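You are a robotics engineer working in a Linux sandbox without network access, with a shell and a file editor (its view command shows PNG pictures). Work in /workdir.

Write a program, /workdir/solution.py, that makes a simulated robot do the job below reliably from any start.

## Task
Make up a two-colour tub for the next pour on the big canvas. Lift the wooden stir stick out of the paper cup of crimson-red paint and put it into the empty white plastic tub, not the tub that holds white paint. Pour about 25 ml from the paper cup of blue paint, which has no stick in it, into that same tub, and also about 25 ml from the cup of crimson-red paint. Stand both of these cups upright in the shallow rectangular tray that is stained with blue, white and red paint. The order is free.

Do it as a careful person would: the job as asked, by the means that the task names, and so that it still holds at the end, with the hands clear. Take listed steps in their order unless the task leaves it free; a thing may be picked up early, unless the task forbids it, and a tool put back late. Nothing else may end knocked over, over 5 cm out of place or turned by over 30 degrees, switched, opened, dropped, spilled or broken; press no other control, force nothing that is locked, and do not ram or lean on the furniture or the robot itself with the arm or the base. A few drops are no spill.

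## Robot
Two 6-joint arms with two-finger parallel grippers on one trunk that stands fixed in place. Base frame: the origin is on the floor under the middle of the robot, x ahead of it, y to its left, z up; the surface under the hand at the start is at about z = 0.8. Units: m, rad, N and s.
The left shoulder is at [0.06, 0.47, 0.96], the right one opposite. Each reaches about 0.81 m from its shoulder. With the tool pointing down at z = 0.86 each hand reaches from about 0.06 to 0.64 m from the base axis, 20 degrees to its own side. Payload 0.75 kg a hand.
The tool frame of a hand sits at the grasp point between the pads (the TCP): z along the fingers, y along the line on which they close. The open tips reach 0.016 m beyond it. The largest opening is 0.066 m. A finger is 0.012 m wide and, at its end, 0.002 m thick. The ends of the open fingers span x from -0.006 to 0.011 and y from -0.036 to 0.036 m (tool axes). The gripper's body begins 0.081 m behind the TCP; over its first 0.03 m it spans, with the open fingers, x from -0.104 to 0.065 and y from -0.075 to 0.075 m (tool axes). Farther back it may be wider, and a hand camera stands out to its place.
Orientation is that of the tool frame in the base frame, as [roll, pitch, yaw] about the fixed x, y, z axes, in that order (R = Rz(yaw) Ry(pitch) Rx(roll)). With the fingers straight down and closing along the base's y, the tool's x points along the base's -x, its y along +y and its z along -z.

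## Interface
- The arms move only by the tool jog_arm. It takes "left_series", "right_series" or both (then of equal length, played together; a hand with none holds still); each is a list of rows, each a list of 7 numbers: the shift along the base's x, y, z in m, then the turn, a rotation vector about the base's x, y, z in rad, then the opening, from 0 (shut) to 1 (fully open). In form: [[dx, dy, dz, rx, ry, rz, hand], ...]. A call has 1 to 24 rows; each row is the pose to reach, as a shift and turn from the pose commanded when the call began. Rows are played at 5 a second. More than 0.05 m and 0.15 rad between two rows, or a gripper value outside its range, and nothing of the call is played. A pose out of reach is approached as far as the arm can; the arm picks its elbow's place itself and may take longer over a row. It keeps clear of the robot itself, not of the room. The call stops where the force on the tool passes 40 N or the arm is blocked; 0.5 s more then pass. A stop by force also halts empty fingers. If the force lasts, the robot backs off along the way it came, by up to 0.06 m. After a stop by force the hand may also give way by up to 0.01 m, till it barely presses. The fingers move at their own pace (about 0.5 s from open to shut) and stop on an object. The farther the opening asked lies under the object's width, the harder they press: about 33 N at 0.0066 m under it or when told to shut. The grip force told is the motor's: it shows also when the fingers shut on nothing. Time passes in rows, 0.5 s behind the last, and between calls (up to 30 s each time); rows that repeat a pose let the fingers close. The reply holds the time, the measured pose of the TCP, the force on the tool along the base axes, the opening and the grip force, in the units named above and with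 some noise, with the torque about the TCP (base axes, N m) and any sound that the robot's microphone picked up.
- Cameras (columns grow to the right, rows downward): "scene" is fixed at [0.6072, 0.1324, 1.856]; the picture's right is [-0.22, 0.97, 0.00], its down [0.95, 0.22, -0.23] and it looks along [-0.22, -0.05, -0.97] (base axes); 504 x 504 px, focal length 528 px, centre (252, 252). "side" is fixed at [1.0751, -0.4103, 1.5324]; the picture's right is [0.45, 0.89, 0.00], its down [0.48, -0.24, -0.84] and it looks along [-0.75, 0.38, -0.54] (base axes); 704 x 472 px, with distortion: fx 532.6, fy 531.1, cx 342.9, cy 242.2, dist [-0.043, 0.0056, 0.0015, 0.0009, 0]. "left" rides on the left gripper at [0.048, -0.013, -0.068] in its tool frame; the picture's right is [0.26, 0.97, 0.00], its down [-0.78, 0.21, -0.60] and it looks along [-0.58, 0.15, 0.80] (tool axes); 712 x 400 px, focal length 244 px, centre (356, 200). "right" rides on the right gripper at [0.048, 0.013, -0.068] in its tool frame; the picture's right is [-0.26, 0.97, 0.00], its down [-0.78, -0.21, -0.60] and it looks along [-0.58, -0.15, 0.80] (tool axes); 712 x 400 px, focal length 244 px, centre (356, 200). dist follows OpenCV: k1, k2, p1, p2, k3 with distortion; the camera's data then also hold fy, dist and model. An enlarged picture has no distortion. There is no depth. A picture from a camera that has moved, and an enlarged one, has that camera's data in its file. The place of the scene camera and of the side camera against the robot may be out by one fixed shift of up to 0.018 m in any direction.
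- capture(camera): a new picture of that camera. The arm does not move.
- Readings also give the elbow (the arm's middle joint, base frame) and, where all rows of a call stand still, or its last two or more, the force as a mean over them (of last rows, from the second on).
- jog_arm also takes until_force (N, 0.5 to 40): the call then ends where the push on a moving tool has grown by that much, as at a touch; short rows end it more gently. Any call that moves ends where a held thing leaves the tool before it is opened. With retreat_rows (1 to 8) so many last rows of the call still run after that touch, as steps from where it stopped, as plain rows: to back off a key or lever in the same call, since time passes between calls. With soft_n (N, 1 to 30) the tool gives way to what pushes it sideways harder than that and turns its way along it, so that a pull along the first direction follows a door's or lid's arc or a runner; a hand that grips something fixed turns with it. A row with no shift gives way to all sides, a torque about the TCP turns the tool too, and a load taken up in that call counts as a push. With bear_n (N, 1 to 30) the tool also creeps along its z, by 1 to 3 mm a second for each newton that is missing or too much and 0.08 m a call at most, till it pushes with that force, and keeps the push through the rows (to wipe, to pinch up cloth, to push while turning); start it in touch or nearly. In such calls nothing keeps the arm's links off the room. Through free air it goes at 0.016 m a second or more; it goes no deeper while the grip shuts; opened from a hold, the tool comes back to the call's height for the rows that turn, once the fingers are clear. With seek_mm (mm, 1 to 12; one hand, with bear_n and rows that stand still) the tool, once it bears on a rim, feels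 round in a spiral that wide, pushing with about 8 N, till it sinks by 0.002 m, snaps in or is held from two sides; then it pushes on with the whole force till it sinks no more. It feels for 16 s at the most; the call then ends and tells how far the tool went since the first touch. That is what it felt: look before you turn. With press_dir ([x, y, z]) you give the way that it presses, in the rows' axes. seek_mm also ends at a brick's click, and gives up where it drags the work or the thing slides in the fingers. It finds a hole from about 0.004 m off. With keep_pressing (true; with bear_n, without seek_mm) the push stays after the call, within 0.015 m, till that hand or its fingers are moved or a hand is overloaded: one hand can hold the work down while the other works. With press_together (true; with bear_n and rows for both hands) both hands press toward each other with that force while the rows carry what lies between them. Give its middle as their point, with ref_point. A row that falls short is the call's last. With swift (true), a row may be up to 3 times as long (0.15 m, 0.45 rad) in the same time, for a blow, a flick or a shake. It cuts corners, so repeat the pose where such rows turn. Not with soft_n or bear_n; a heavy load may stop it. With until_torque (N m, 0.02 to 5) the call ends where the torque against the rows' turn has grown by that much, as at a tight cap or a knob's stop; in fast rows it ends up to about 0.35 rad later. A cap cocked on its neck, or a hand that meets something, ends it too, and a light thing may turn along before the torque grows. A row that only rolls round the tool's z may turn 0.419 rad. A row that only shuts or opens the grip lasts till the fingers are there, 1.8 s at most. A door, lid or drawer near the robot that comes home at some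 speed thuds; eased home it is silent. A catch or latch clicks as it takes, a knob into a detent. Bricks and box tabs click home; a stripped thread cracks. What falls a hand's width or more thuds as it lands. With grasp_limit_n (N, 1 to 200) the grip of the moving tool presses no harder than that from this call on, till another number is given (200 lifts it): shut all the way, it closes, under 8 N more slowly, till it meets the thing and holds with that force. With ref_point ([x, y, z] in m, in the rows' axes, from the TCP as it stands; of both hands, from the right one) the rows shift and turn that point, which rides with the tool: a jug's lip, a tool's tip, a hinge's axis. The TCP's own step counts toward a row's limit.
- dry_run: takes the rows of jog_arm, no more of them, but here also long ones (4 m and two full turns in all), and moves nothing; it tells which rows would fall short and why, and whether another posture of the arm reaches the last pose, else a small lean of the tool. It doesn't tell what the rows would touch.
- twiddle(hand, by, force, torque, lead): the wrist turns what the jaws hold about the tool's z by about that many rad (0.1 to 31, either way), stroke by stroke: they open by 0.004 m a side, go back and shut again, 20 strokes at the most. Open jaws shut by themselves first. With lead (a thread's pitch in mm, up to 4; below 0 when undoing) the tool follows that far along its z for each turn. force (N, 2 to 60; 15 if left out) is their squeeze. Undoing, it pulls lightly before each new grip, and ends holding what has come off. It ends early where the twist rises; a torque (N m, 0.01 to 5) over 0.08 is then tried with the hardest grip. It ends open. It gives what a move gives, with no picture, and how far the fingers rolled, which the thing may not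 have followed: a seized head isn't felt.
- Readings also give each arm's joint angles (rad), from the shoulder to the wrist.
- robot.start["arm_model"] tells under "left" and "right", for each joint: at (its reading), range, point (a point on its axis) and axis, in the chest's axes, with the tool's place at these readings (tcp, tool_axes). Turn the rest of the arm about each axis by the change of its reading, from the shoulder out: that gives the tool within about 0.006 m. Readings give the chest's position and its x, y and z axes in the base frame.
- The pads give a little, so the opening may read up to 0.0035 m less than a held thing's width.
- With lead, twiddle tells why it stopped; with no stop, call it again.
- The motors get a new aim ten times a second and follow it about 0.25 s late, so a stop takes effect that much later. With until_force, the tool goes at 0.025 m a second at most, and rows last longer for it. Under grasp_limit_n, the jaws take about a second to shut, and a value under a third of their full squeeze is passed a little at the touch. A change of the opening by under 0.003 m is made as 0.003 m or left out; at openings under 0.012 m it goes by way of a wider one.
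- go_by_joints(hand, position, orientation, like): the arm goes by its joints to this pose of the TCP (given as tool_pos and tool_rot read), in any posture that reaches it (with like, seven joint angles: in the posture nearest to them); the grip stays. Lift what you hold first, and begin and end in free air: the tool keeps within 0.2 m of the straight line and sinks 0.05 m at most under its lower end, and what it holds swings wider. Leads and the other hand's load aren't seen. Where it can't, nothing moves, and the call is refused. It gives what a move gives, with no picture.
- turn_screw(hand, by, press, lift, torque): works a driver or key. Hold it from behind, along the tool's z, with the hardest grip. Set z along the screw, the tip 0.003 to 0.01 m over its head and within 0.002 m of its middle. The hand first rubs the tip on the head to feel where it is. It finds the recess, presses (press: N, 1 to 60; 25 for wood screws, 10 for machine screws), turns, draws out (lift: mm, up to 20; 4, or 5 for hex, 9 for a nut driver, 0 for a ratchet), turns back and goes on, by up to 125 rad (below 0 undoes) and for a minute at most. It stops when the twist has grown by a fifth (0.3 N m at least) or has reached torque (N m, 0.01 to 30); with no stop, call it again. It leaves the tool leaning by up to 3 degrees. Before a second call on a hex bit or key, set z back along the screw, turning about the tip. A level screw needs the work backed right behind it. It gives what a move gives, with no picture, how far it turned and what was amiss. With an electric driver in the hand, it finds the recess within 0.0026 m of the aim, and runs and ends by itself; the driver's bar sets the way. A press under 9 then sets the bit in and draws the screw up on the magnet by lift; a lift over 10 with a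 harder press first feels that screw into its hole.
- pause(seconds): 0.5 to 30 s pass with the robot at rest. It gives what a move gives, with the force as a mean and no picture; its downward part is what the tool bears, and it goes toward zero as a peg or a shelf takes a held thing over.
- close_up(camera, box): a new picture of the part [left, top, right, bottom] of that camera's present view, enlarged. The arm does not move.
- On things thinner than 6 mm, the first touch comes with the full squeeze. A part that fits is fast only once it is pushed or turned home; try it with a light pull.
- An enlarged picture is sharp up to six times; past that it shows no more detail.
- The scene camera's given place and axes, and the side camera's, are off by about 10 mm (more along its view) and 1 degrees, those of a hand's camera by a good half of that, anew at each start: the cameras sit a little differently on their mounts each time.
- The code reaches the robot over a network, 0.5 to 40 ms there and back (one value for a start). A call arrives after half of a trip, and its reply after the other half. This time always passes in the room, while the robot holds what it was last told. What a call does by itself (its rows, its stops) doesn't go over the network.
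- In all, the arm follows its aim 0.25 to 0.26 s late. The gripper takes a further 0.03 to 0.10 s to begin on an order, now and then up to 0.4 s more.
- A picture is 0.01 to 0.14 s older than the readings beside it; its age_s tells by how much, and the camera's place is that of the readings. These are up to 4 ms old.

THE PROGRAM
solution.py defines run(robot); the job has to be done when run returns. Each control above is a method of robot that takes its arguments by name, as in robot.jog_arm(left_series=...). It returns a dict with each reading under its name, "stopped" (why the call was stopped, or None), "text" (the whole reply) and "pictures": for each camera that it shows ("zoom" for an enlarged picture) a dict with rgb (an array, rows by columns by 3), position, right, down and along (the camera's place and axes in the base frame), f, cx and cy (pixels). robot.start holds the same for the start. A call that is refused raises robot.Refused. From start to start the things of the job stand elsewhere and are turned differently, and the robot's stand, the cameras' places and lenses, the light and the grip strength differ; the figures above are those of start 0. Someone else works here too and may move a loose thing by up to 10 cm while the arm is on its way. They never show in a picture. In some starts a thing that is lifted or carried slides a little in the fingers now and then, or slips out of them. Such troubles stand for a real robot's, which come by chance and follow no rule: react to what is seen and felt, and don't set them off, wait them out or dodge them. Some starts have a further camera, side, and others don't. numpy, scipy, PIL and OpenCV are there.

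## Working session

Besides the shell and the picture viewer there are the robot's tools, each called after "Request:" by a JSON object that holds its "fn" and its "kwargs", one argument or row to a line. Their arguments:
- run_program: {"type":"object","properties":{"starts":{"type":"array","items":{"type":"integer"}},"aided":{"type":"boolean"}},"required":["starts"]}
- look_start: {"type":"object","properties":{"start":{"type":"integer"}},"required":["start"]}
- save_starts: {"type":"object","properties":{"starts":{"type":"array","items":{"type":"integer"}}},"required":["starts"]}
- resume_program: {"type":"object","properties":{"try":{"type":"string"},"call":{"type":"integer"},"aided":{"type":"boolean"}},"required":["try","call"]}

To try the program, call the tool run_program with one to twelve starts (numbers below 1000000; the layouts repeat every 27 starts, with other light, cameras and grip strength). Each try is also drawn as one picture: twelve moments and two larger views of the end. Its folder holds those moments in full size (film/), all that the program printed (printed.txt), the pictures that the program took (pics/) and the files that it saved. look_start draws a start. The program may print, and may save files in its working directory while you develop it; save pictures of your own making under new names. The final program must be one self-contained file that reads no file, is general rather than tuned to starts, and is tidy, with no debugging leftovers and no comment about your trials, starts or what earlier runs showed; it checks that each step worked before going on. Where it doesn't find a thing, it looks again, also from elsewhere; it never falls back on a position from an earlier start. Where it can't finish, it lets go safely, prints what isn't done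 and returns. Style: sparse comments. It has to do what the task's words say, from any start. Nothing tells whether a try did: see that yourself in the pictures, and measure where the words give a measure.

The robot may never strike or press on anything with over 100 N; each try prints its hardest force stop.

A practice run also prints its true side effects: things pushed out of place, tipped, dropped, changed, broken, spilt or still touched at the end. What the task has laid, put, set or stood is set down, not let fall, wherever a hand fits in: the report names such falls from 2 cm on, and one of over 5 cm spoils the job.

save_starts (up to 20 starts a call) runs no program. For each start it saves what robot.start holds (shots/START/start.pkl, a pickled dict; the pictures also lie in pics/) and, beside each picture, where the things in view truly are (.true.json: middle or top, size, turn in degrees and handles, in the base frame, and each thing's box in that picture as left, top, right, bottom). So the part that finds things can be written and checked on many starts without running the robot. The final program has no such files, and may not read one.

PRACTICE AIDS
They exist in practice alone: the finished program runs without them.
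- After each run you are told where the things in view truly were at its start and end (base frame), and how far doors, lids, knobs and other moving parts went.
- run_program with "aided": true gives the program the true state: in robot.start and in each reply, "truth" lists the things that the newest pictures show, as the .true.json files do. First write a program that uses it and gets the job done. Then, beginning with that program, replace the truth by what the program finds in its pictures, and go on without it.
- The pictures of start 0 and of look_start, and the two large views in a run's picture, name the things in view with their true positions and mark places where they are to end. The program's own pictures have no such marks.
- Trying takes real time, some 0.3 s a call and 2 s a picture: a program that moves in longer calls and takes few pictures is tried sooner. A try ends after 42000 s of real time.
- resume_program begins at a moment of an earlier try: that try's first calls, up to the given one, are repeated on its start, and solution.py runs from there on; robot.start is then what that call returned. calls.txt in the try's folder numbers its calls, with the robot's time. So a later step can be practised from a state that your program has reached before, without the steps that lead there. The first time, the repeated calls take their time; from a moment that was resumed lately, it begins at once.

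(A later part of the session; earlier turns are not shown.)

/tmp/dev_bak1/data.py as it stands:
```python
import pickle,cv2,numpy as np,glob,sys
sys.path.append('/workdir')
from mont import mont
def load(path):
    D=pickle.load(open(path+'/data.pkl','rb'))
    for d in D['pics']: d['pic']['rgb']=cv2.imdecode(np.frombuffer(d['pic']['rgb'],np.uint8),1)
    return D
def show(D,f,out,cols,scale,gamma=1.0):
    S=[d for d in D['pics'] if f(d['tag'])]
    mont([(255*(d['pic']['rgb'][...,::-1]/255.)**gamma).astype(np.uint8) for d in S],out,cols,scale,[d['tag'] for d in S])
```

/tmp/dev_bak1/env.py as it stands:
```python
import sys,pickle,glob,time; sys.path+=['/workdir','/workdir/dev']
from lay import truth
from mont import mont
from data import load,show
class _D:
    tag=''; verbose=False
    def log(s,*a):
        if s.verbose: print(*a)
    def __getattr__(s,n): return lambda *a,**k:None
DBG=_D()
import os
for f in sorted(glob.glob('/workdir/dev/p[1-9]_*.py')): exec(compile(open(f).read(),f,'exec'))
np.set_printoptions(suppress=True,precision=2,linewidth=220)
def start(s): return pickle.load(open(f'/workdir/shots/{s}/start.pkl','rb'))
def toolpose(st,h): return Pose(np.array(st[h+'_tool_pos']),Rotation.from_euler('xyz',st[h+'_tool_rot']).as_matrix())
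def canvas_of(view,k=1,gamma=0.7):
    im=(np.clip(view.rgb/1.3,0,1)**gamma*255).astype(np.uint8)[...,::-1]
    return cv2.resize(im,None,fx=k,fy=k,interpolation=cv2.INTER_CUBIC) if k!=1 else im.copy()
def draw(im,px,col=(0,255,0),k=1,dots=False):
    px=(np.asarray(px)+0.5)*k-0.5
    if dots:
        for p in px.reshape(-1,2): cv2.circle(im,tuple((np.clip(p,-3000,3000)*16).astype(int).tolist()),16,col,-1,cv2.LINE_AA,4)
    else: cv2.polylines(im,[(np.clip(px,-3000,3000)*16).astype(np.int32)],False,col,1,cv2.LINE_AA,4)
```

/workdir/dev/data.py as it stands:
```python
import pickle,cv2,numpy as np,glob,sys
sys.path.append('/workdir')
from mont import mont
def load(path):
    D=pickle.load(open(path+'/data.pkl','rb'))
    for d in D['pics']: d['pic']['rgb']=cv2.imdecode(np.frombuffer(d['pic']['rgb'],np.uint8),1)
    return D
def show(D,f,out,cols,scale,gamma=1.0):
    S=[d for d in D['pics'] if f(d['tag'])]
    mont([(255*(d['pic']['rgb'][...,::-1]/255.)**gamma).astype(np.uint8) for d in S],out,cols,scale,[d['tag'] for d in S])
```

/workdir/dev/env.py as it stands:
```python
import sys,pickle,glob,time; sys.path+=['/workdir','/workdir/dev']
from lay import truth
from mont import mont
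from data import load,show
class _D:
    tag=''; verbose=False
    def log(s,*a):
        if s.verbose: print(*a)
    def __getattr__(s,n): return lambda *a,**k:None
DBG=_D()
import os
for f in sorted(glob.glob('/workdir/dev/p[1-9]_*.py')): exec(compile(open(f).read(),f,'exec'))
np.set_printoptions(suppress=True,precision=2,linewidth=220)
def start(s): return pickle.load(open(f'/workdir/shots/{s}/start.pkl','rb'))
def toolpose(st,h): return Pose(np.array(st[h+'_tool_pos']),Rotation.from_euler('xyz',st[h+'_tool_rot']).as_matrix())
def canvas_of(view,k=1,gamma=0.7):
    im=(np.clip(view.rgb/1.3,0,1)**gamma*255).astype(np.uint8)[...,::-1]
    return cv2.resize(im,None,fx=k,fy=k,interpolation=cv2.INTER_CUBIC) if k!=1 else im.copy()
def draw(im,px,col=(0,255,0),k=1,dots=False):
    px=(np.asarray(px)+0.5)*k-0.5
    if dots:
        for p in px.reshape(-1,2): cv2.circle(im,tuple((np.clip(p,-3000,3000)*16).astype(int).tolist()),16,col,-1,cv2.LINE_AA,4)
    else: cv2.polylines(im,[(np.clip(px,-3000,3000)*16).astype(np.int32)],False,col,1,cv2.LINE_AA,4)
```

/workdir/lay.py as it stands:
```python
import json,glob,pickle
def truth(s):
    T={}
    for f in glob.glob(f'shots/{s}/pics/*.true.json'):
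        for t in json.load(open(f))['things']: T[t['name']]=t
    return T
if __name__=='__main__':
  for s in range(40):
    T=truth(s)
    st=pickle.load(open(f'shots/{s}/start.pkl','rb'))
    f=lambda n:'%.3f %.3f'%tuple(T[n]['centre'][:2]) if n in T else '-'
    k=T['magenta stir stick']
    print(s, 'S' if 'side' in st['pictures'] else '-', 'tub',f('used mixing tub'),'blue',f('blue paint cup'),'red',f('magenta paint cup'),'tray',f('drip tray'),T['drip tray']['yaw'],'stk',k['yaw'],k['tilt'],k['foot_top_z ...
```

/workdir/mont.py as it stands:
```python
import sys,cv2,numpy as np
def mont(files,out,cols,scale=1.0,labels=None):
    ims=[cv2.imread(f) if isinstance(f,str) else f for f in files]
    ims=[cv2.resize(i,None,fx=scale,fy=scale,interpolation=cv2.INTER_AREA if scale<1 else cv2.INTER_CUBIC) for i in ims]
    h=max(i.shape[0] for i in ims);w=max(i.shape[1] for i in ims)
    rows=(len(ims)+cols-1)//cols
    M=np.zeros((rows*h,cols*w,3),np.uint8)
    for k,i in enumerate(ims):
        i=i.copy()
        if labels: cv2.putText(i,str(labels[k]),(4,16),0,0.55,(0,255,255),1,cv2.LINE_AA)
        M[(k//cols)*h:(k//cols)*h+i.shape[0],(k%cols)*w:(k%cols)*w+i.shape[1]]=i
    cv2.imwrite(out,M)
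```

```bash
cd /workdir; cat dev/p4_view.py dev/p5_find.py
```

```text
# ---------------------------------------------------------------- pictures

def camera_pose(picture):
    R = np.array([picture["right"], picture["down"], picture["along"]]).T
    return Pose(np.array(picture["position"]), Rotation.from_matrix(R).as_matrix())


class View:
    """A white-balanced picture, the pose of its camera, and by what angle that pose may be off."""

    def __init__(self, picture, pose=None):
        self.pose = pose or camera_pose(picture)
        self.f = np.array([picture["f"], picture.get("fy") or picture["f"]])
        self.centre = np.array([picture["cx"], picture["cy"]]) - 0.5
        rgb = picture["rgb"].astype(np.float32)
        if picture.get("dist") is not None:
            K = np.array([[self.f[0], 0, self.centre[0]], [0, self.f[1], self.centre[1]], [0, 0, 1]])
            rgb = cv2.undistort(rgb, K, np.array(picture["dist"], float))
        grey = rgb.min(2)
        bright = rgb[::3, ::3][grey[::3, ::3] >= np.median(grey)] + 1
        cast = np.median(bright / bright.mean(1, keepdims=True), axis=0)
        self.rgb = rgb / (cast * np.percentile(bright.mean(1), 75)).astype(np.float32)
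        self.clear = np.ones(grey.shape, np.float32)
        self.doubt = 0.035

    def project(self, points):
        local = (np.asarray(points, np.float32) - self.pose.p.astype(np.float32)) @ self.pose.R.astype(np.float32)
        return (local[..., :2] / np.maximum(local[..., 2:], 0.005) * self.f + self.centre).astype(np.float32)

    def onto(self, pixels, z):
        """Where the rays through these pixels meet the height z."""
        flat = (np.asarray(pixels) - self.centre) / self.f
        rays = np.concatenate([flat, np.ones_like(flat[..., :1])], -1) @ self.pose.R.T
        return self.pose.p + rays * (z - self.pose.p[2]) / rays[..., 2:]

    def scale(self, point):
        """Pixels per metre at this point."""
        return self.f[0] / max((point - self.pose.p) @ self.pose.R[:, 2], 0.01)

    def box(self, points):
        """The part of the picture that holds these points."""
        pixels, size = self.project(points), self.clear.shape[::-1]
        low = np.clip(pixels.min(0) - 6, 0, np.subtract(size, 40))
        return [int(v) for v in (*low, *np.clip(pixels.max(0) + 6, low + 40, size))]

    def at(self, image, points):
        return lookup(image, self.project(points))

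    def smooth(self, blur):
        return cv2.GaussianBlur(self.rgb, (0, 0), blur)

    def colour(self, name, blur=0.8):
        """From 0 to 1: how much each pixel looks like the named stuff."""
        r, g, b = cv2.split(self.smooth(blur))
        if name == "red":
            like = ramp((r - np.maximum(1.3 * g, b)) / (r + 0.03), 0.25, 0.5)
        elif name == "blue":
            like = ramp((b - np.maximum(1.3 * r, g)) / (b + 0.03), 0.25, 0.45)
        elif name == "stain":
            like = ramp((b - r) / (b + 0.1), 0.25, 0.45)
        elif name == "violet":
            like = ramp((np.minimum(r, b) - g) / (b + 0.2), 0.05, 0.15)
        elif name == "wood":
            like = ramp((g - b) / (r + 0.1), 0.1, 0.2) * ramp((r - g) / (r + 0.1), 0.02, 0.08)
        else:
            like = ramp(g, 0.5, 0.3)
        return like * self.clear

    def outline(self, points):
        return cv2.convexHull(np.clip(self.project(points), -5000, 5000).astype(np.int32))

    def without(self, *bodies):
        """The view with whatever these sets of points cover blanked out."""
        view = copy.copy(self)
        view.clear = self.clear.copy()
        for points in bodies:
            if np.all((points - self.pose.p) @ self.pose.R[:, 2] > 0):
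                cv2.fillConvexPoly(view.clear, self.outline(points), 0)
        return view

    def edges(self, blur, faint):
        """Each pixel's edge direction as a doubled angle, of length 1 for a clear edge."""
        log = np.log(self.smooth(blur) + 0.15)
        gx, gy = (cv2.Sobel(log, -1, *order, scale=blur / 8) for order in ((1, 0), (0, 1)))
        xx, yy, xy = (gx * gx).mean(2), (gy * gy).mean(2), (gx * gy).mean(2)
        weight = self.clear / (xx + yy + faint ** 2)
        return np.dstack([(yy - xx) * weight, -2 * xy * weight])


def ramp(value, zero, one):
    return np.clip((value - zero) / (one - zero), 0, 1)


def lookup(image, pixels):
    return cv2.remap(image, pixels.astype(np.float32), None, cv2.INTER_LINEAR)


def tangents(pixels):
    t = np.gradient(pixels, axis=-2)
    return t / (np.linalg.norm(t, axis=-1, keepdims=True) + 1e-9)


def normals(pixels):
    return tangents(pixels)[..., ::-1] * [1, -1]


def traced(edges, pixels):
    """How well the picture's edges run along each curve, point by point."""
    t, e = tangents(pixels), lookup(edges, pixels)
    return e[..., 0] * (t[..., 0] ** 2 - t[..., 1] ** 2) + e[..., 1] * 2 * t[..., 0] * t[..., 1]


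def search(score, middle, span, first=3000, rounds=7):
    """The parameters within middle ± span that score best, and their score."""
    random = np.random.default_rng(0)
    low, high = np.subtract(middle, span), np.add(middle, span)
    pool = np.vstack([middle, random.uniform(low, high, (first, len(low)))])
    values = np.concatenate([score(part) for part in np.array_split(pool, first // 4000 + 1)])
    step = np.array(span) * first ** (-1 / len(low)) * 2
    for _ in range(rounds):
        order = np.argsort(-values)[:30]
        pool, values = pool[order], values[order]
        mixed = pool[random.integers(30, size=(3, 500))]
        fresh = mixed[0] + 0.5 * (mixed[1] - mixed[2]) * random.random((500, 1))
        fresh = np.clip(fresh + random.normal(size=fresh.shape) * step * random.random((500, 1)), low, high)
        pool, values = np.vstack([pool, fresh]), np.concatenate([values, score(fresh)])
        step = step * 0.7
    return pool[values.argmax()], float(values.max())


# ---------------------------------------------------------------- the hand cameras

def finger_outlines(width, back=0.9):
    """Outer edge, tip and inner edge of each finger in the tool frame, running clockwise in the picture."""
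    tip = np.array([[0.0088, 0.002, 0.016], [0.0088, 0, 0.016], [-0.001, 0, 0.016]]) + [0, width / 2, 0]
    outer, inner = np.array([0.0061, 0.0129, -0.03]), np.array([-0.0108, 0.0029, -0.03])
    edges = [np.linspace(tip[0] + outer * back, tip[0] + outer * 0.1, 12),
             np.linspace(tip[1], tip[2], 8)[1:-1],
             np.linspace(tip[2] + inner * 0.1, tip[2] + inner * back, 12)]
    return [edge * [1, -1, 1] for edge in edges] + [edge[::-1] for edge in edges[::-1]]


def find_mount(picture, tool, width):
    """Where the hand camera really sits in the tool frame, from where it sees the fingers."""
    view = View(picture, tool.inv() @ camera_pose(picture))
    light = view.smooth(1.0).max(2)

    def contrast(image, shifts, gap):
        steps = []
        for edge in finger_outlines(width):
            pixels = view.project(edge - shifts[:, None])
            out = normals(pixels) * gap
            steps.append(lookup(image, pixels + out) - lookup(image, pixels - out))
        return np.hstack(steps)

    log = np.log(light + 0.1)
    shift, quality = search(lambda s: np.tanh(contrast(log, s, 3) / 0.6).mean(1), np.zeros(3), [0.024] * 3, 12000)
    shift, _ = search(lambda s: np.sqrt(np.maximum(contrast(light, s, 0.7), 0)).mean(1), shift, [0.005] * 3, 1000)
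    return view.pose.shifted(shift), quality


def hand_view(picture, mount, width):
    """The hand camera's view in the tool frame, with the fingers blanked out."""
    view = View(picture, mount)
    edges = [view.project(edge).astype(np.int32) for edge in finger_outlines(width, 1.6)]
    rgb = view.smooth(2.0)
    hidden = ((rgb.max(2) < 0.3) & (rgb.max(2) < 1.4 * rgb.min(2) + 0.02)).astype(np.uint8)
    hidden[:max(0, min(edges[1][0, 1], edges[4][-1, 1]))] = 0
    for finger in (edges[:3], edges[3:]):
        cv2.fillPoly(hidden, [np.vstack(finger)], 1)
    view.clear -= cv2.dilate(hidden, np.ones((9, 9), np.uint8))
    return view

# ---------------------------------------------------------------- finding things

DISC = np.vstack([circle(n) * r for n, r in ((4, 0.2), (8, 0.5), (12, 0.75))])


def bead_score(view, vessel, rims_of, guess, blur=0.8):
    """Scores rims by both edges of their bead, which is brighter than the wall inside it."""
    light, content = np.sqrt(view.smooth(blur).mean(2)), view.colour(vessel.content, blur)
    rim = rims_of(guess[None])[0]
    shown = view.at(view.clear, rim[None])[0] > 0.9
    half = np.array([view.scale(point) for point in rim[shown]])[:, None] * vessel.bead / 2

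    def score(guesses):
        pixels = view.project(rims_of(guesses))
        out, pixels = normals(pixels)[:, shown], pixels[:, shown]
        outer, inner = (lookup(light, pixels + out * (edge + blur)) - lookup(light, pixels + out * (edge - blur))
                        for edge in (half, -half))
        bare = 1 - 0.5 * lookup(content, pixels - out * (half + 3))
        return ((np.sqrt(np.abs(outer) + 0.002) + np.sqrt(np.maximum(inner, 0) + 0.002)) * bare).mean(1)

    return score


def find_rim(view, vessel, near, span):
    """The middle of a standing vessel's rim within span of near, and how sure that is (0 to 1)."""
    scale = view.scale(near)
    blur = max(1.0, 0.0012 * scale)
    edges, content = view.edges(blur, 0.012), view.colour(vessel.content)
    ring = circle(40)[::-1] * (vessel.radius - vessel.bead / 2)
    distance = norm(near - view.pose.p)
    cell, depth = blur / scale * 1.2, 0.005 + view.doubt * distance
    # From aside the tub's floor does not show; no other tub can stand so near its place.
    known = vessel is TUB and np.max(span) < 0.04

    def middles(guesses):
        flat = near + guesses * [1, 1, 0]
        return (flat + (flat - view.pose.p) * guesses[:, 2:] / distance)[:, None]

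    def likeness(guesses):
        middle = middles(guesses)
        pixels = view.project(middle + ring)
        shown = np.maximum(lookup(view.clear, pixels).mean(1), 0.6)
        disc = view.project(middle + DISC * vessel.radius)
        inside = lookup(content, disc).mean(1) / np.maximum(lookup(view.clear, disc).mean(1), 0.5)
        white = 1 - lookup(content, pixels).mean(1) / shown
        return (traced(edges, pixels).mean(1) / shown * ramp(inside + known, -0.01, 0.15) * ramp(white, 0.4, 0.75)
                - 0.06 * (guesses[:, 2] / depth) ** 2)

    count = np.prod(np.broadcast_to(span, 2) * 2 / cell) * max(1, depth * vessel.radius / distance / cell)
    guess, sure = search(likeness, np.zeros(3), [*np.broadcast_to(span, 2), depth], int(min(count, 90000)) + 2000)
    if sure > 0.3:
        fine = circle(120)[::-1] * (vessel.radius - vessel.bead / 2)
        score = bead_score(view, vessel, lambda guesses: middles(guesses) + fine, guess)
        guess, _ = search(lambda guesses: score(guesses) - 0.01 * (guesses[:, 2] / depth) ** 2,
                          guess, [2 * cell, 2 * cell, depth], 1500)
    return middles(guess[None])[0, 0], sure


def tub_is_at(view, rim):
    """Whether the tub's dark floor, ringed by its white wall, shows under this rim."""
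    floor = at_height(rim, TABLE + 0.005)
    shade, clear = view.colour("shade"), view.clear - view.colour("wood")
    inside = np.vstack([circle(n) * r for n, r in ((8, 0.012), (16, 0.024), (32, 0.036))])
    wall = circle(48) * 0.049 + UP * 0.01

    def score(guesses):
        middles = floor + np.pad(guesses, ((0, 0), (0, 1)))[:, None]
        dark = [view.at(shade, middles + points).mean(1) / np.maximum(view.at(clear, middles + points).mean(1), 0.2)
                for points in (inside, wall)]
        return dark[0] - dark[1] - (guesses ** 2).sum(1) / 0.15 ** 2

    shift, sure = search(score, np.zeros(2), [0.05, 0.05], 1500, 4)
    DBG.log("floor", shift, round(sure, 2))  #D
    return sure > 0.25 and norm(shift) < 0.028


def find_held(view, cup, hold, roll):
    """The hold that the picture shows; the view is in the tool frame and hold is the expected one.

    The pads fix the cup's roll against them, so once known it need not be sought again.
    """
    expected = hold.inv()

    def changes(guesses):
        R = Rotation.from_rotvec(guesses[:, 3:] @ np.eye(3)[:2]).as_matrix()
        return guesses[:, :3] + hold.p - R @ hold.p, R

    def rims_of(guesses, count=120):
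        p, R = changes(guesses)
        return expected.apply(p[:, None] + circle(count)[::-1] * (cup.radius - cup.bead / 2) @ R.transpose(0, 2, 1))

    def strain(guesses):
        return ((guesses / [0.03, 0.004, 0.03, 0.15, 1.2]) ** 2).sum(1)

    blur = view.scale(expected.p) * 0.0009
    edges, paint = view.edges(blur, 0.012), view.colour(cup.content)

    def likeness(guesses):
        pixels = view.project(rims_of(guesses, 60))
        shown = np.maximum(lookup(view.clear, pixels).mean(1), 0.45)
        painted = lookup(paint, pixels - normals(pixels) * blur).mean(1) / shown
        return (traced(edges, pixels).mean(1) / shown - 1.5 * np.maximum(painted - 0.12, 0)
                - 0.2 * strain(guesses) - 0.12 * np.tanh(20 * strain(guesses * [1, 0, 1, 0, 1])))

    guess, sure = search(likeness, np.zeros(5), [0.016, 0.004, 0.016, roll, 0.5], 16000, 12)
    for blur, span in ((1.5, 1.0), (0.8, 0.4)):
        score = bead_score(view, cup, rims_of, guess, blur)
        guess, _ = search(lambda g: score(g) - 0.03 * strain(g), guess,
                          np.array([0.003, 0.002, 0.005, roll / 3, 0.12]) * span, 2000, 14)
    p, R = changes(guess[None])
    return (expected @ Pose(p[0], R[0])).inv(), sure


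def stick_score(view, frames_of, ended=True):
    """Scores stick poses by wood inside their clean half and none round it."""
    along = np.array([0.004, 0.008, 0.015, 0.025, 0.035, 0.045, 0.055, 0.07])
    wood = view.colour("wood")

    def score(guesses):
        tops, R = frames_of(guesses)

        def pixels(points):
            return view.project(tops[:, None] + points @ R.transpose(0, 2, 1))

        inside = pixels(lattice((-0.004, 0, 0.004), [0], along))
        ends = pixels(lattice([0], [0], (-0.002, -0.004, -0.006)))
        beside = []
        for side in (-1, 1):
            edge, middle = (pixels(lattice([side * x], [0], along[1:])) for x in (STICK_WIDTH / 2, 0))
            out = normals(edge)
            out *= np.sign((out * (edge - middle)).sum(-1, keepdims=True) + side * 1e-6)
            beside.append(edge + out * (1 + 0.001 * view.scale(tops[0])))
        shown = np.maximum(lookup(view.clear, inside).mean(1), 0.6)
        return (lookup(wood, inside).mean(1) / shown - 0.4 * ended * lookup(wood, ends).mean(1)
                - 0.6 * lookup(wood, np.hstack(beside)).mean(1))

    return score


def find_leaning(view, vessel, rim):
    """The pose of the stick that leans in a vessel (origin at its clean end), or None."""
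    def frames_of(guesses):
        toward, tilt, ahead, aside = guesses.T
        c, s, tilt = np.cos(toward), np.sin(toward), tilt + vessel.lean
        ahead = ahead - vessel.floor + STICK_LENGTH * np.cos(tilt)
        rise = 0.005 - vessel.height + STICK_LENGTH * np.sin(tilt)
        return rim + np.stack([c * ahead - s * aside, s * ahead + c * aside, rise], 1), stick_axes(toward, tilt)

    score = stick_score(view, frames_of)
    guess, sure = search(lambda g: score(g) - ((g[:, 1:] / [0.5, 0.03, 0.03]) ** 2).sum(1),
                         np.zeros(4), [3.3, 0.15, 0.006, 0.01], 8000, 10)
    tops, R = frames_of(guess[None])
    DBG.log("leaning", vessel.name, tops[0], np.degrees(guess[0]).round(), round(sure, 2))  #D
    return Pose(tops[0], R[0]) if sure > 0.6 else None


def stick_in_hand(view, hold):
    """Whether the stick shows between the fingers; the view is in the tool frame."""
    stick = hold.inv()

    def frames_of(guesses):
        R = Rotation.from_rotvec(guesses[:, :3]).as_matrix() @ stick.R
        return R[..., 2] * 0.025 + guesses[:, 3:], R

    _, sure = search(stick_score(view, frames_of, False), np.zeros(6), [0.08, 0.4, 0.08, 0.008, 0.003, 0.005], 3000)
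    DBG.log("in hand", round(sure, 2))  #D
    return sure > 0.5


def rectangle(size, count, part=0.9):
    """The four sides of a level rectangle."""
    corners = np.array([[1, 1, 0], [-1, 1, 0], [-1, -1, 0], [1, -1, 0]]) * [size[0] / 2, size[1] / 2, 0]
    along = np.linspace(1 - part, 1 + part, count)[:, None] / 2
    return np.array([a + (b - a) * along for a, b in zip(corners, np.roll(corners, -1, 0))])


def laid(points, near, guesses):
    """The points turned about z by each guess's last number and shifted from near by the rest."""
    x, y, z = points.reshape(-1, 3).T
    c, s = np.cos(guesses[:, 3:]), np.sin(guesses[:, 3:])
    return np.stack([c * x - s * y, s * x + c * y, z + 0 * c], -1) + (near + guesses[:, :3])[:, None]


def sides_traced(view, edges, sides, near, guesses):
    """How well edges run along the visible part of each side, and how much of it is visible."""
    pixels = view.project(laid(sides, near, guesses)).reshape(len(guesses), 4, -1, 2)
    found = [traced(edges, pixels[:, k]).mean(1) for k in range(4)]
    shown = [lookup(view.clear, pixels[:, k]).mean(1) for k in range(4)]
    return np.array(found), np.array(shown)


def find_tray(view, near, span):
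    """The middle of the tray's rim, the heading of its long side, and how sure that is."""
    stain, scale = view.colour("stain"), view.scale(near)
    floor = lattice(np.linspace(-0.08, 0.08, 7), np.linspace(-0.05, 0.05, 5), [TRAY_FLOOR - TRAY.height])
    around = rectangle(np.add(TRAY_SIZE, 0.03), 6) - UP * TRAY.height / 2
    rim = rectangle(np.subtract(TRAY_SIZE, 0.002), 12)

    def share(points, guesses):
        pixels = view.project(laid(points, near, guesses))
        return lookup(stain, pixels).mean(1) / np.maximum(lookup(view.clear, pixels).mean(1), 0.4)

    def scorer(blur):
        edges = view.edges(blur, 0.06)

        def score(guesses):
            found, shown = sides_traced(view, edges, rim, near, guesses)
            return (found.mean(0) / np.maximum(shown.mean(0), 0.6) * ramp(share(floor, guesses), 0, 0.25)
                    * ramp(share(around, guesses), 0.35, 0.05))
        return score

    span = np.broadcast_to(span, 2)
    guess, _ = search(scorer(0.004 * scale), np.zeros(4), [*span, 0.002, math.pi / 2],
                      int(np.prod(span) * 8e5) + 4000, 10)
    guess, sure = search(scorer(max(1.0, 0.0015 * scale)), guess, [0.015, 0.015, 0.015, 0.12], 4000, 10)
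    return near + guess[:3], guess[3], sure


def find(view, thing, near, span):
    """The pose of a standing thing's rim within span of near, or None."""
    if thing is TRAY:
        # A wrong fit may borrow two of the tray's sides, so the best fit far around has to be the near one.
        middle, yaw, sure = find_tray(view, near, np.maximum(span, 0.13))
        found = sure > 0.5 and np.all(np.abs(middle - near)[:2] < np.add(span, 0.005))
    else:
        (middle, sure), yaw = find_rim(view, thing, near, span), 0.0
        found = sure > 0.65
    DBG.log("find", thing.name, middle, round(sure, 2), found)  #D
    return Pose(middle, rz(yaw)) if found else None


def find_canvas(view, beside):
    """The big canvas, which is whiter or gaudier than the table and covers none of the points beside it."""
    near = np.array([0.85, -0.1, TABLE + CANVAS_HEIGHT])
    rows, columns = np.nonzero(view.colour("violet") > 0.5)
    painted = view.onto(np.stack([columns, rows], 1), near[2])[::len(rows) // 150 + 1] if len(rows) else near[None]
    rgb = view.smooth(0.8)
    showy = np.log(rgb.max(2) + 0.1) + 3 * (rgb.max(2) - rgb.min(2))

    def covers(guesses, points, margin):
        d, c, s = points - near - guesses[:, None, :3], np.cos(guesses[:, 3:]), np.sin(guesses[:, 3:])
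        return ((np.abs(d[..., 0] * c + d[..., 1] * s) < CANVAS_SIZE[0] / 2 + margin)
                & (np.abs(d[..., 1] * c - d[..., 0] * s) < CANVAS_SIZE[1] / 2 + margin))

    def scorer(gap):
        inner, outer = (rectangle(np.add(CANVAS_SIZE, 2 * margin), 40, 0.97) for margin in (-gap, gap))

        def score(guesses):
            a, b = (view.project(laid(sides, near, guesses)) for sides in (inner, outer))
            shown = lookup(view.clear, a) * lookup(view.clear, b) > 0.99
            steps = (ramp(lookup(showy, a) - lookup(showy, b), 0.02, 0.08) - 0.3) * shown
            covered = ramp(covers(guesses, painted, 0.01).mean(1), 0.3, 0.8)
            return 4 * steps.mean(1) + covered - 1 - covers(guesses, np.array(beside), 0.02).any(1)
        return score

    guess, _ = search(scorer(0.008), [0, 0, 0, math.pi / 2], [0.15, 0.25, 0.002, 0.15], 30000, 10)
    guess, _ = search(scorer(0.004), guess, [0.012, 0.012, 0.002, 0.03], 2000)
    return Solid(near + guess[:3], near[2], 0.0, (CANVAS_SIZE[0] / 2, CANVAS_SIZE[1] / 2), guess[3])


# ---------------------------------------------------------------- the paint in a cup

INNER_RIM, INNER_FOOT, INNER_DEPTH = 0.034, 0.0245, 0.074
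INNER_TAPER = (INNER_RIM - INNER_FOOT) / INNER_DEPTH


def volume(up, level):
    """Millilitres in a cup under the plane up . x = level (cup frame)."""
    depth = (np.arange(300) + 0.5) / 300 * INNER_DEPTH
    radius = INNER_RIM - INNER_TAPER * depth
    cut = np.clip((level + up[2] * depth) / max(norm(up[:2]), 1e-6) / radius, -1, 1)
    area = radius ** 2 * (np.arccos(-cut) + cut * np.sqrt(1 - cut ** 2))
    return float(area.mean() * INNER_DEPTH * 1e6)


def brim_tilt(millilitres):
    """The tilt at which so much paint reaches the lip."""
    return brentq(lambda tilt: volume(rx(tilt)[:, 2], -INNER_RIM * math.sin(tilt))
                  - np.clip(millilitres, 10, 180), 0.01, 1.5)


def pool_radius(depth):
    """The tub's inner radius so far under its rim."""
    return 0.0525 - 0.101 * depth


def pool_volume(depth):
    """Millilitres in the tub up to so far under its rim."""
    return math.pi / 0.303 * (pool_radius(depth) ** 3 - pool_radius(TUB.height) ** 3) * 1e6


def find_pool(view, rim):
    """How far under the tub's rim its paint or floor lies, by the outline's size; None if it is not there."""
    scale = view.scale(rim - UP * TUB.height)

    def middles(guesses):
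        flat = rim + guesses * [1, 1, 0] - UP * (TUB.height - 0.008)
        return flat + (view.pose.p - flat) * guesses[:, 2:] / (view.pose.p[2] - flat[:, 2:])

    def scorer(blur):
        light = np.sqrt(view.smooth(blur)[..., 1])

        def score(guesses):
            middle = middles(guesses)
            pixels = view.project(middle[:, None] + circle(180)[::-1] * pool_radius(rim[2] - middle[:, 2:, None]))
            out = normals(pixels) * blur
            step = lookup(light, pixels + out) - lookup(light, pixels - out)
            return (np.tanh(step / 0.15) * lookup(view.clear, pixels)).mean(1)
        return score

    guess, _ = search(scorer(0.002 * scale), np.zeros(3), [0.02, 0.02, 0.02], 5000)
    guess, sure = search(scorer(0.0005 * scale), guess, [0.002, 0.002, 0.005], 2000, 12)
    offset = middles(guess[None])[0] - rim
    DBG.log("pool", offset * 1000, sure)  #D
    return -offset[2] if sure > 0.3 and norm(offset[:2]) < 0.014 else None


def find_paint(view, cup, up):
    """The paint's plane in a tilted cup, from its edge on the lip's side; the view is in the cup's frame."""
    turns = heading(-up) - np.linspace(-1.2, 1.2, 81)
    ring = np.stack([np.cos(turns), np.sin(turns), 0 * turns], 1)
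    rgb = view.smooth(view.f[0] / 400)
    pale = np.log(rgb[..., 1 if cup is RED else 0] / (rgb.max(2) + 0.02) + 0.25)
    paint = view.colour(cup.content)

    def planes(guesses):
        ups = Rotation.from_rotvec(guesses[:, 1:] * UP).apply(up)
        return ups, guesses[:, 0] * (up[2] - INNER_TAPER * norm(up[:2])) - INNER_RIM * norm(up[:2])

    def score(guesses):
        ups, levels = planes(guesses)
        side = ups @ ring.T
        z = (levels[:, None] - INNER_RIM * side) / np.maximum(ups[:, 2:] + INNER_TAPER * side, 0.05)
        pixels = view.project(ring * (INNER_RIM + INNER_TAPER * z)[..., None] + z[..., None] * UP)
        out = normals(pixels) * view.f[0] / 250
        step = np.clip(lookup(pale, pixels + out) - lookup(pale, pixels - out), -0.2, 0.8)
        usable = (z < -0.001) * lookup(view.clear, pixels) * lookup(paint, pixels - 2 * out)
        weight = np.cos(turns - turns[40]) ** 2
        return (step * usable) @ weight / weight.sum() - 0.1 * guesses[:, 1] ** 2

    guess, sure = search(score, [-0.022, 0.0], [0.022, 0.25], 3000, 8)
    ups, levels = planes(guess[None])
    return ups[0], float(levels[0]), sure
```

```bash
cd /workdir; cat dev/fake.py; cat dev/build.sh; cat dev/sum.py; cat dev/dbg.py; cat dev/tail.py
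```

```text
# kinematic dry run of the job with perfect perception
from env import *
import env
class Fake:
    class Refused(Exception): pass
    def __init__(s,k):
        s.start=start(k); s.T=truth(k); s.kin={h:Kinematics(s.start,h) for h in('left','right')}
        s.q={h:np.array(s.start[h+'_joint angles'])[JOINTS] for h in s.kin}; s.w={h:.066 for h in s.kin}; s.t=0
        c=lambda n,z:Pose(at_height(s.T[n]['centre'],z),rz(np.radians(s.T[n]['yaw'])) if 'tray' in n else np.eye(3))
        s.at={RED:c('magenta paint cup',.878),BLUE:c('blue paint cup',.878),TUB:c('used mixing tub',.908),TRAY:c('drip tray',.822)}
        s.stick=RED; s.yaw=np.radians(148); s.gap=s.other=(1,'')
    def reply(s):
        r=dict(stopped=None,text='',t=s.t)
        for h,q in s.q.items():
            P=s.kin[h].forward(q); r[h+'_joint angles']=np.insert(q,2,0); r[h+'_gripper_width']=s.w[h]
            r[h+'_tool_pos']=P.p; r[h+'_tool_rot']=Rotation.from_matrix(P.R).as_euler('xyz')
        return r
    def pause(s,seconds): s.t+=seconds; return s.reply()
    def capture(s,camera): return dict(pictures={camera:s.start['pictures'][camera]})
    def close_up(s,camera,box): return s.capture(camera)
def fake_run(k,seed=0,move=False,change=None):
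    R=Fake(k); G=env.__dict__; log=[]; rnd=np.random.default_rng(seed*100+k); N=lambda *s:rnd.normal(size=len(s))*s*(seed>0)
    S=np.clip(N(.014,.014,0),-.026,.026)
    if move:
        th=[BLUE,RED,TUB,TRAY][rnd.integers(4)]
        for _ in range(200):
            p=R.at[th].p+rz(rnd.uniform(0,7))[:,0]*rnd.uniform(.04,.1)
            can=Solid(np.array([0.85,R.T['magenta paint cup']['centre'][1]-0.377,0]),2,0,(.2285,.305))
            sol=lambda t,p:Solid(p,2,t.radius,(.095,.0625) if t is TRAY else (0,0),heading(R.at[t].R[:,0]))
            pts=Pose(p,R.at[th].R).apply(rectangle(TRAY_SIZE,12,1).reshape(-1,3) if th is TRAY else circle(24)*th.radius)
            if pts[:,0].min()>.28 and min(o.distance(pts).min() for o in [can]+[sol(t,R.at[t].p) for t in R.at if t is not th])>.01:
                R.at[th]=Pose(p,R.at[th].R); log.append('moved %s %s'%(th.name,p[:2])); break
    R.at={t:P.shifted(S) for t,P in R.at.items()}
    if change: change(R)
    job=Job(R)
    def send(arm,aims,**o):
        for q in aims:
            P=arm.kin.forward(q+arm.offsets).shifted(arm.shift); R.t+=.2
            pts=laden_points(arm.load,arm.hold) if arm.load else hand_points(arm.opening)
            for n,t in R.T.items():
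                if 'size' not in t or 'foot_top_z' not in t or n in('magenta stir stick','used mixing tub','blue paint cup','drip tray','magenta paint cup'): continue
                sol=Solid(np.array(t['centre'])+S,t['foot_top_z'][1],0,(t['size'][0]/2,t['size'][1]/2),np.radians(t['yaw']))
                R.other=min(R.other,(round(float(sol.distance(P.apply(pts)).min()),3),n+'/'+DBG.tag))
            for th,sol in [('canvas',job.room.canvas)]+[(t.name,Solid(R.at[t].p,R.at[t].p[2],t.radius)) for t in (RED,BLUE,TUB)]:
                if sol is None or (arm.load and th==arm.load.name): continue
                if th!='canvas' and norm(sol.centre-P.p)<(.055 if 'cup' in th else 0) : continue
                if (arm.load is STICK or DBG.tag=='stick over') and th in(RED.name,TUB.name): continue
                dd=sol.distance(P.apply(pts))
                if os.environ.get('V') and dd.min()<0.002: print('  t%.1f'%R.t,arm.hand,arm.load and arm.load.name,th,DBG.tag,'d%.3f'%dd.min(),'pt',pts[dd.argmin()]*1000,'tcp-c',(P.p-sol.centre)*1000,'z',P.R[:,2])
                R.gap=min(R.gap,(round(float(sol.distance(P.apply(pts)).min()),3),th+'/'+DBG.tag))
        R.t+=.5; R.q[arm.hand]=arm.aim=aims[-1]; R.w[arm.hand]=max(.006,arm.opening*.066); arm.read(R.reply())
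        if arm.load in CUPS: R.at[arm.load]=Pose(at_height((arm.pose@arm.hold.inv()).p,.878),np.eye(3))
    Arm.send=send; Arm.band=lambda s,q:np.zeros(6)+1e-6
    for a in job.arms: a.play=a.play*0; a.mount=toolpose(R.start,a.hand).inv()@camera_pose(R.start['pictures'][a.hand])
    def seek(room,view,thing,near,span):
        if np.all(np.abs(R.at[thing].p-near)[:2]<span): room.at[thing]=R.at[thing]; return R.at[thing]
    Room.seek=seek; Room.calibrate=lambda s,a:(setattr(a,'offsets',np.radians(N(.6,.15,.15,2,1.2,2))+1e-9),setattr(a,'shift',S+N(.006,.006,0)))
    def hv(s,around=None,with_cup=False):
        v=s.window(); v.pose=s.pose@s.mount; return v
    Arm.view=hv
    G['find_canvas']=lambda v,b:Solid(np.array([0.85,R.T['magenta paint cup']['centre'][1]-0.377,0])+S+N(.005,.005,0),.908,0,(.2285,.305))
    def leaning(v,ves,rim):
        if DBG.tag=='stick left': R.stick=TUB
        if ves is not R.stick: return None
        A=stick_axes(R.yaw,ves.lean); return Pose(at_height(rim,.805)-rz(R.yaw)[:,0]*ves.floor-A[:,2]*.15,A)
    G['find_leaning']=leaning; G['stick_in_hand']=lambda *a:True; G['tub_is_at']=lambda *a:True
    def held(v,c,h,r):
        first=r>.1; Rr=rot(np.radians(N(3.5,3,0) if first else N(0,1.8,0)))
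        return Pose(h.p+(N(.001,.001,.002) if first else N(.0005,.0002,.0008)),Rr@h.R),1
    G['find_held']=held
    vol={RED:[60,60,35],BLUE:[60,60,35]}
    def paint(v,c,up):
        V=vol[c].pop(0) if len(vol[c])>1 else vol[c][0]
        return up,brentq(lambda l:volume(up,l)-V,-.1,.05),1
    G['find_paint']=paint; Pourer.running=lambda s:False; G['find_pool']=lambda v,r:0.101-0.0022*sum(job.pours.values())
    if not hasattr(Room,'_v'): Room._v=Room.view
    cache={}
    def view(room,camera='scene',around=None):
        if 'v' not in cache:
            v=cache['v']=View(R.start['pictures']['scene']); c=at_height(R.T['magenta paint cup']['centre'],.878)
            p=v.onto(v.project(find_rim(v,RED,c,.07)[0]),.878); v.pose=v.pose.shifted(c-p+S)
        return cache['v']
    Room.view=view
    DBG.log=lambda *a:log.append(' '.join('%.2f'%x if isinstance(x,float) else str(x) for x in a).replace('\n','')) if a[0] in('look','pour','serve','relay','stand','TROUBLE','stick grasp') else None
    G['Job']=lambda r:job; G['print']=lambda *a:log.append(str(a[0])) if 'poured' not in str(a[0]) else None
    t0=time.time()
    try: env.run(R)
    finally: G['Job']=type(job)
    if seed==0: print(k,'t%.0f cpu%.0f'%(R.t,time.time()-t0),R.gap[0],R.other,'|'.join(log).replace('crimson cup','R').replace('blue cup','B')[:420])
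    else:
        tr=[l for l in log if l.startswith('TROUBLE')]
        print(k,seed,'t%.0f cpu%.0f'%(R.t,time.time()-t0),log[-1][:8],'relays',sum(l.startswith('relay') for l in log),'gap',R.gap,R.other,log[0] if move else '',len(tr),sorted(set(t[8:] for t in tr)),flush=True)
    return log
if __name__=='__main__':
    for seed in eval(sys.argv[2]) if len(sys.argv)>2 else [0]:
        for k in eval(sys.argv[1]): fake_run(k,seed,len(sys.argv)>3)
#!/bin/bash
# build.sh dev|final
cd /workdir
if [ "$1" = final ]; then
  cat dev/p[1-9]_*.py | grep -v '#D$' | python -c "
import sys,re
s=sys.stdin.read()
s=re.sub(r'\n+(# -{64} )',r'\n\n\n\1',s)
print(s.rstrip())" > solution.py
else
  cat dev/p1_base.py dev/dbg.py dev/p[2-9]_*.py dev/tail.py > solution.py
fi
python -m py_compile solution.py && wc -l solution.py
import sys,re
for r in sys.argv[1:]:
    o='== '+r[5:]
    for l in open(r+'/log.txt'):
        n=[float(x) for x in re.findall(r'-?\d+\.?\d*',l)]
        if 'MOVED' in l: o+=' <'+l.strip()[:120]+'>'
        elif 'TROUBLE' in l: o+=' !%d '%n[0]+re.sub(r'the |cup ','',l.split('TROUBLE ')[1].strip())[:26]
        elif ' relay ' in l: o+=' relay'
        elif ' hold shut' in l: o+='\n  %d w%.0f'%(n[0],n[1]*1000)
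        elif ' hold ' in l:
            if max(map(abs,n[3:6]))>4 or max(map(abs,n[6:9]))>7: o+=' {%s dp%s dr%s}'%(l.split()[2],n[3:6],n[7])
        elif ' trust ' in l and not o.endswith('°'): o+=' d%.0f/%.0f°'%(n[1],n[3])
        elif ' paint [' in l: o+=' [t%.0f V%.0f s%.1f]'%(n[2],n[5],n[6])
        elif ' drain [' in l: o+=' D%.1f'%n[2]+('/%d'%n[-1] if len(n)>5 else '')
        elif ' lip ' in l and n[1]>.5: o+=' L'
    print(o)

import pickle
class DBG:
    pics=[]; truth={}; t=0; held=None; tag=''; extras=False
    NAMES={'crimson cup':'magenta paint cup','blue cup':'blue paint cup','empty tub':'used mixing tub','tray':'drip tray'}
    @classmethod
    def note(c,reply):
        c.t=reply.get('t',c.t)
        for t in reply.get('truth',[]) or []:
            o=c.truth.get(t['name'])
            if o and t['name']!=c.held and 'upturned' not in t['name'] and np.linalg.norm(np.array(o['centre'])-t['centre'])>0.008: c.log('MOVED',t['name'],o['centre'],o['yaw'],'->',t['centre'],t['yaw'],t.get('tilt'),c.tag)
            c.truth[t['name']]=t
    @classmethod
    def reply(c,arm,reply):
        c.note(reply)
        extra=[l for l in reply['text'].split('\n') if not l.startswith(('left_','right_','chest','t:','left joints','right joints','stops so far'))]
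        F=reply.get(arm.hand+'_contact_force')
        if F is not None and norm(F)>24: c.log('FORCE',np.round(F),c.tag,arm.q.round(2))
        if extra and hasattr(arm,'aim'): c.log('REPLY',extra)
    @classmethod
    def miss(c,arm,goal):
        d=(arm.pose.p-goal.p)*1000
        if norm(d)>4: c.log('miss',d.round(1),c.tag)
    @classmethod
    def log(c,*a):
        np.set_printoptions(suppress=True,linewidth=220,precision=3)
        with open('log.txt','a') as f: print('%6.1f'%c.t,*[round(x,3) if isinstance(x,float) else x for x in a],file=f)
    @classmethod
    def survey(c,room):
        c.log('survey',*['%s %s'%(k.name,(v.p[:2]-(c.truth[c.NAMES[k.name]]['centre'][:2] if c.NAMES[k.name] in c.truth else 0)).round(3)) for k,v in room.at.items()])
    @classmethod
    def true(c,arm):
        t=c.truth.get(c.NAMES[arm.load.name]); return (t['centre'],t.get('tilt')) if t else ''
    @classmethod
    def hold(c,arm,hold,sure):
        c.log('hold',c.tag,'w',arm.width,'sure',sure,'dp',((hold.p-arm.hold.p)*1000).round(1),'dr',np.degrees(rotvec(arm.hold.R@hold.R.T)).round(1),c.true(arm))
        if c.pics: c.pics[-1]['hold']=(hold.p,hold.R)
    @classmethod
    def placed(c,arm): c.log('placed',(arm.pose@arm.hold.inv()).p,c.true(arm))
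    @classmethod
    def drain(c,p,tilt): c.log('drain',np.degrees([tilt,math.acos(p.up()[2]),heading(p.up())]),c.true(p.arm))
    @classmethod
    def drained(c,p):
        if c.extras:
            t=c.tag; c.tag='drained'; p.arm.view(); c.tag=t
    @classmethod
    def pic(c,tag,reply,arm=None,**more):
        c.note(reply)
        name,p=next(iter(reply['pictures'].items())); p=dict(p)
        p['rgb']=cv2.imencode('.png',p['rgb'])[1].tobytes()
        d=dict(tag=tag,zoom=name=='zoom',pic=p,t=c.t,truth=dict(c.truth),**more)
        if arm: d.update(hand=arm.hand,p=arm.pose.p,R=arm.pose.R,q=arm.q,width=arm.width,twist=np.zeros(3),shift=arm.shift,offsets=arm.offsets,load=arm.load and arm.load.name,hold0=arm.hold and (arm.hold.p,arm.hold.R),mnt=(arm.mount.p,arm.mount.R))
        c.pics.append(d)
    @classmethod
    def save(c,robot):
        pickle.dump(dict(pics=c.pics,start=dict(robot.start)),open('data.pkl','wb'))

_run=run
def run(robot):
    try: _run(robot)
    finally: DBG.save(robot)
```

```bash
cd /workdir; OMP_NUM_THREADS=1 python dev/fake.py "[25]" "[12,14]"; ls shots/25/pics
```

```text
25 12 t59 cpu26 Not done relays 1 gap (0.026, 'canvas/spot empty tub') (0.241, 'white stir stick/')  14 ['the blue cup is out of reach']
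25 14 t60 cpu26 Not done relays 1 gap (0.025, 'canvas/spot empty tub') (0.236, 'white stir stick/stick')  14 ['the blue cup is out of reach']
000_left.json
000_left.png
000_left.true.json
000_right.json
000_right.png
000_right.true.json
000_scene.json
000_scene.png
000_scene.true.json
000_side.json
000_side.png
000_side.true.json
```

View /workdir/shots/25/pics/000_scene.png

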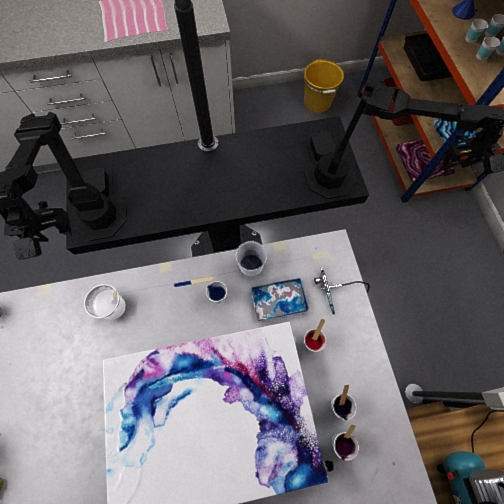

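```bash
cd /workdir; cat > dev/a.py <<'E'
import sys; sys.path.insert(0,'dev')
from env import *
for k in range(27):
    T=truth(k)
    print(k,*['%s(%.2f,%.2f)'%(a,*T[n]['centre'][:2]) for a,n in zip('RBTY',('magenta paint cup','blue paint cup','used mixing tub','drip tray'))],round(T['drip tray']['yaw']))
E
python dev/a.py
```

```text
0 R(0.69,0.23) B(0.46,-0.05) T(0.38,0.21) Y(0.52,0.15) 90
1 R(0.69,0.23) B(0.40,-0.01) T(0.36,0.12) Y(0.52,0.15) 90
2 R(0.69,0.23) B(0.48,-0.11) T(0.38,0.09) Y(0.52,0.15) 90
3 R(0.69,0.23) B(0.52,-0.02) T(0.34,0.05) Y(0.52,0.15) 90
4 R(0.69,0.23) B(0.52,-0.12) T(0.36,0.21) Y(0.52,0.15) 90
5 R(0.69,0.18) B(0.54,-0.10) T(0.35,0.06) Y(0.52,0.10) 90
6 R(0.69,0.23) B(0.55,-0.15) T(0.34,0.10) Y(0.52,0.15) 90
7 R(0.69,0.23) B(0.38,-0.02) T(0.34,0.17) Y(0.52,0.15) 90
8 R(0.69,0.23) B(0.45,-0.04) T(0.35,0.15) Y(0.52,0.15) 90
9 R(0.69,0.23) B(0.48,-0.05) T(0.36,0.18) Y(0.52,0.12) 87
10 R(0.69,0.23) B(0.42,-0.00) T(0.34,0.17) Y(0.51,0.15) 93
11 R(0.69,0.28) B(0.45,-0.04) T(0.35,0.26) Y(0.52,0.18) 83
12 R(0.69,0.23) B(0.38,0.03) T(0.34,0.21) Y(0.52,0.15) 90
13 R(0.69,0.23) B(0.52,-0.02) T(0.36,0.13) Y(0.52,0.15) 90
14 R(0.69,0.28) B(0.49,-0.03) T(0.34,0.32) Y(0.47,0.15) -179
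15 R(0.69,0.23) B(0.43,-0.00) T(0.36,0.17) Y(0.52,0.15) 90
16 R(0.69,0.28) B(0.50,0.05) T(0.38,0.26) Y(0.52,0.20) 90
17 R(0.69,0.23) B(0.46,-0.09) T(0.34,0.09) Y(0.52,0.15) 90
18 R(0.69,0.23) B(0.51,-0.10) T(0.34,0.15) Y(0.52,0.15) 90
19 R(0.69,0.23) B(0.53,-0.11) T(0.36,0.10) Y(0.52,0.15) 90
20 R(0.69,0.28) B(0.55,-0.04) T(0.34,0.32) Y(0.50,0.18) -98
21 R(0.69,0.23) B(0.46,-0.09) T(0.36,0.12) Y(0.52,0.15) 90
22 R(0.69,0.28) B(0.54,0.04) T(0.35,0.11) Y(0.52,0.20) 90
23 R(0.69,0.23) B(0.48,-0.11) T(0.34,0.14) Y(0.51,0.17) -94
24 R(0.69,0.18) B(0.50,-0.05) T(0.37,0.07) Y(0.52,0.11) 93
25 R(0.69,0.23) B(0.47,-0.07) T(0.37,0.08) Y(0.52,0.15) 90
26 R(0.69,0.23) B(0.54,-0.11) T(0.36,0.04) Y(0.52,0.11) 82
```

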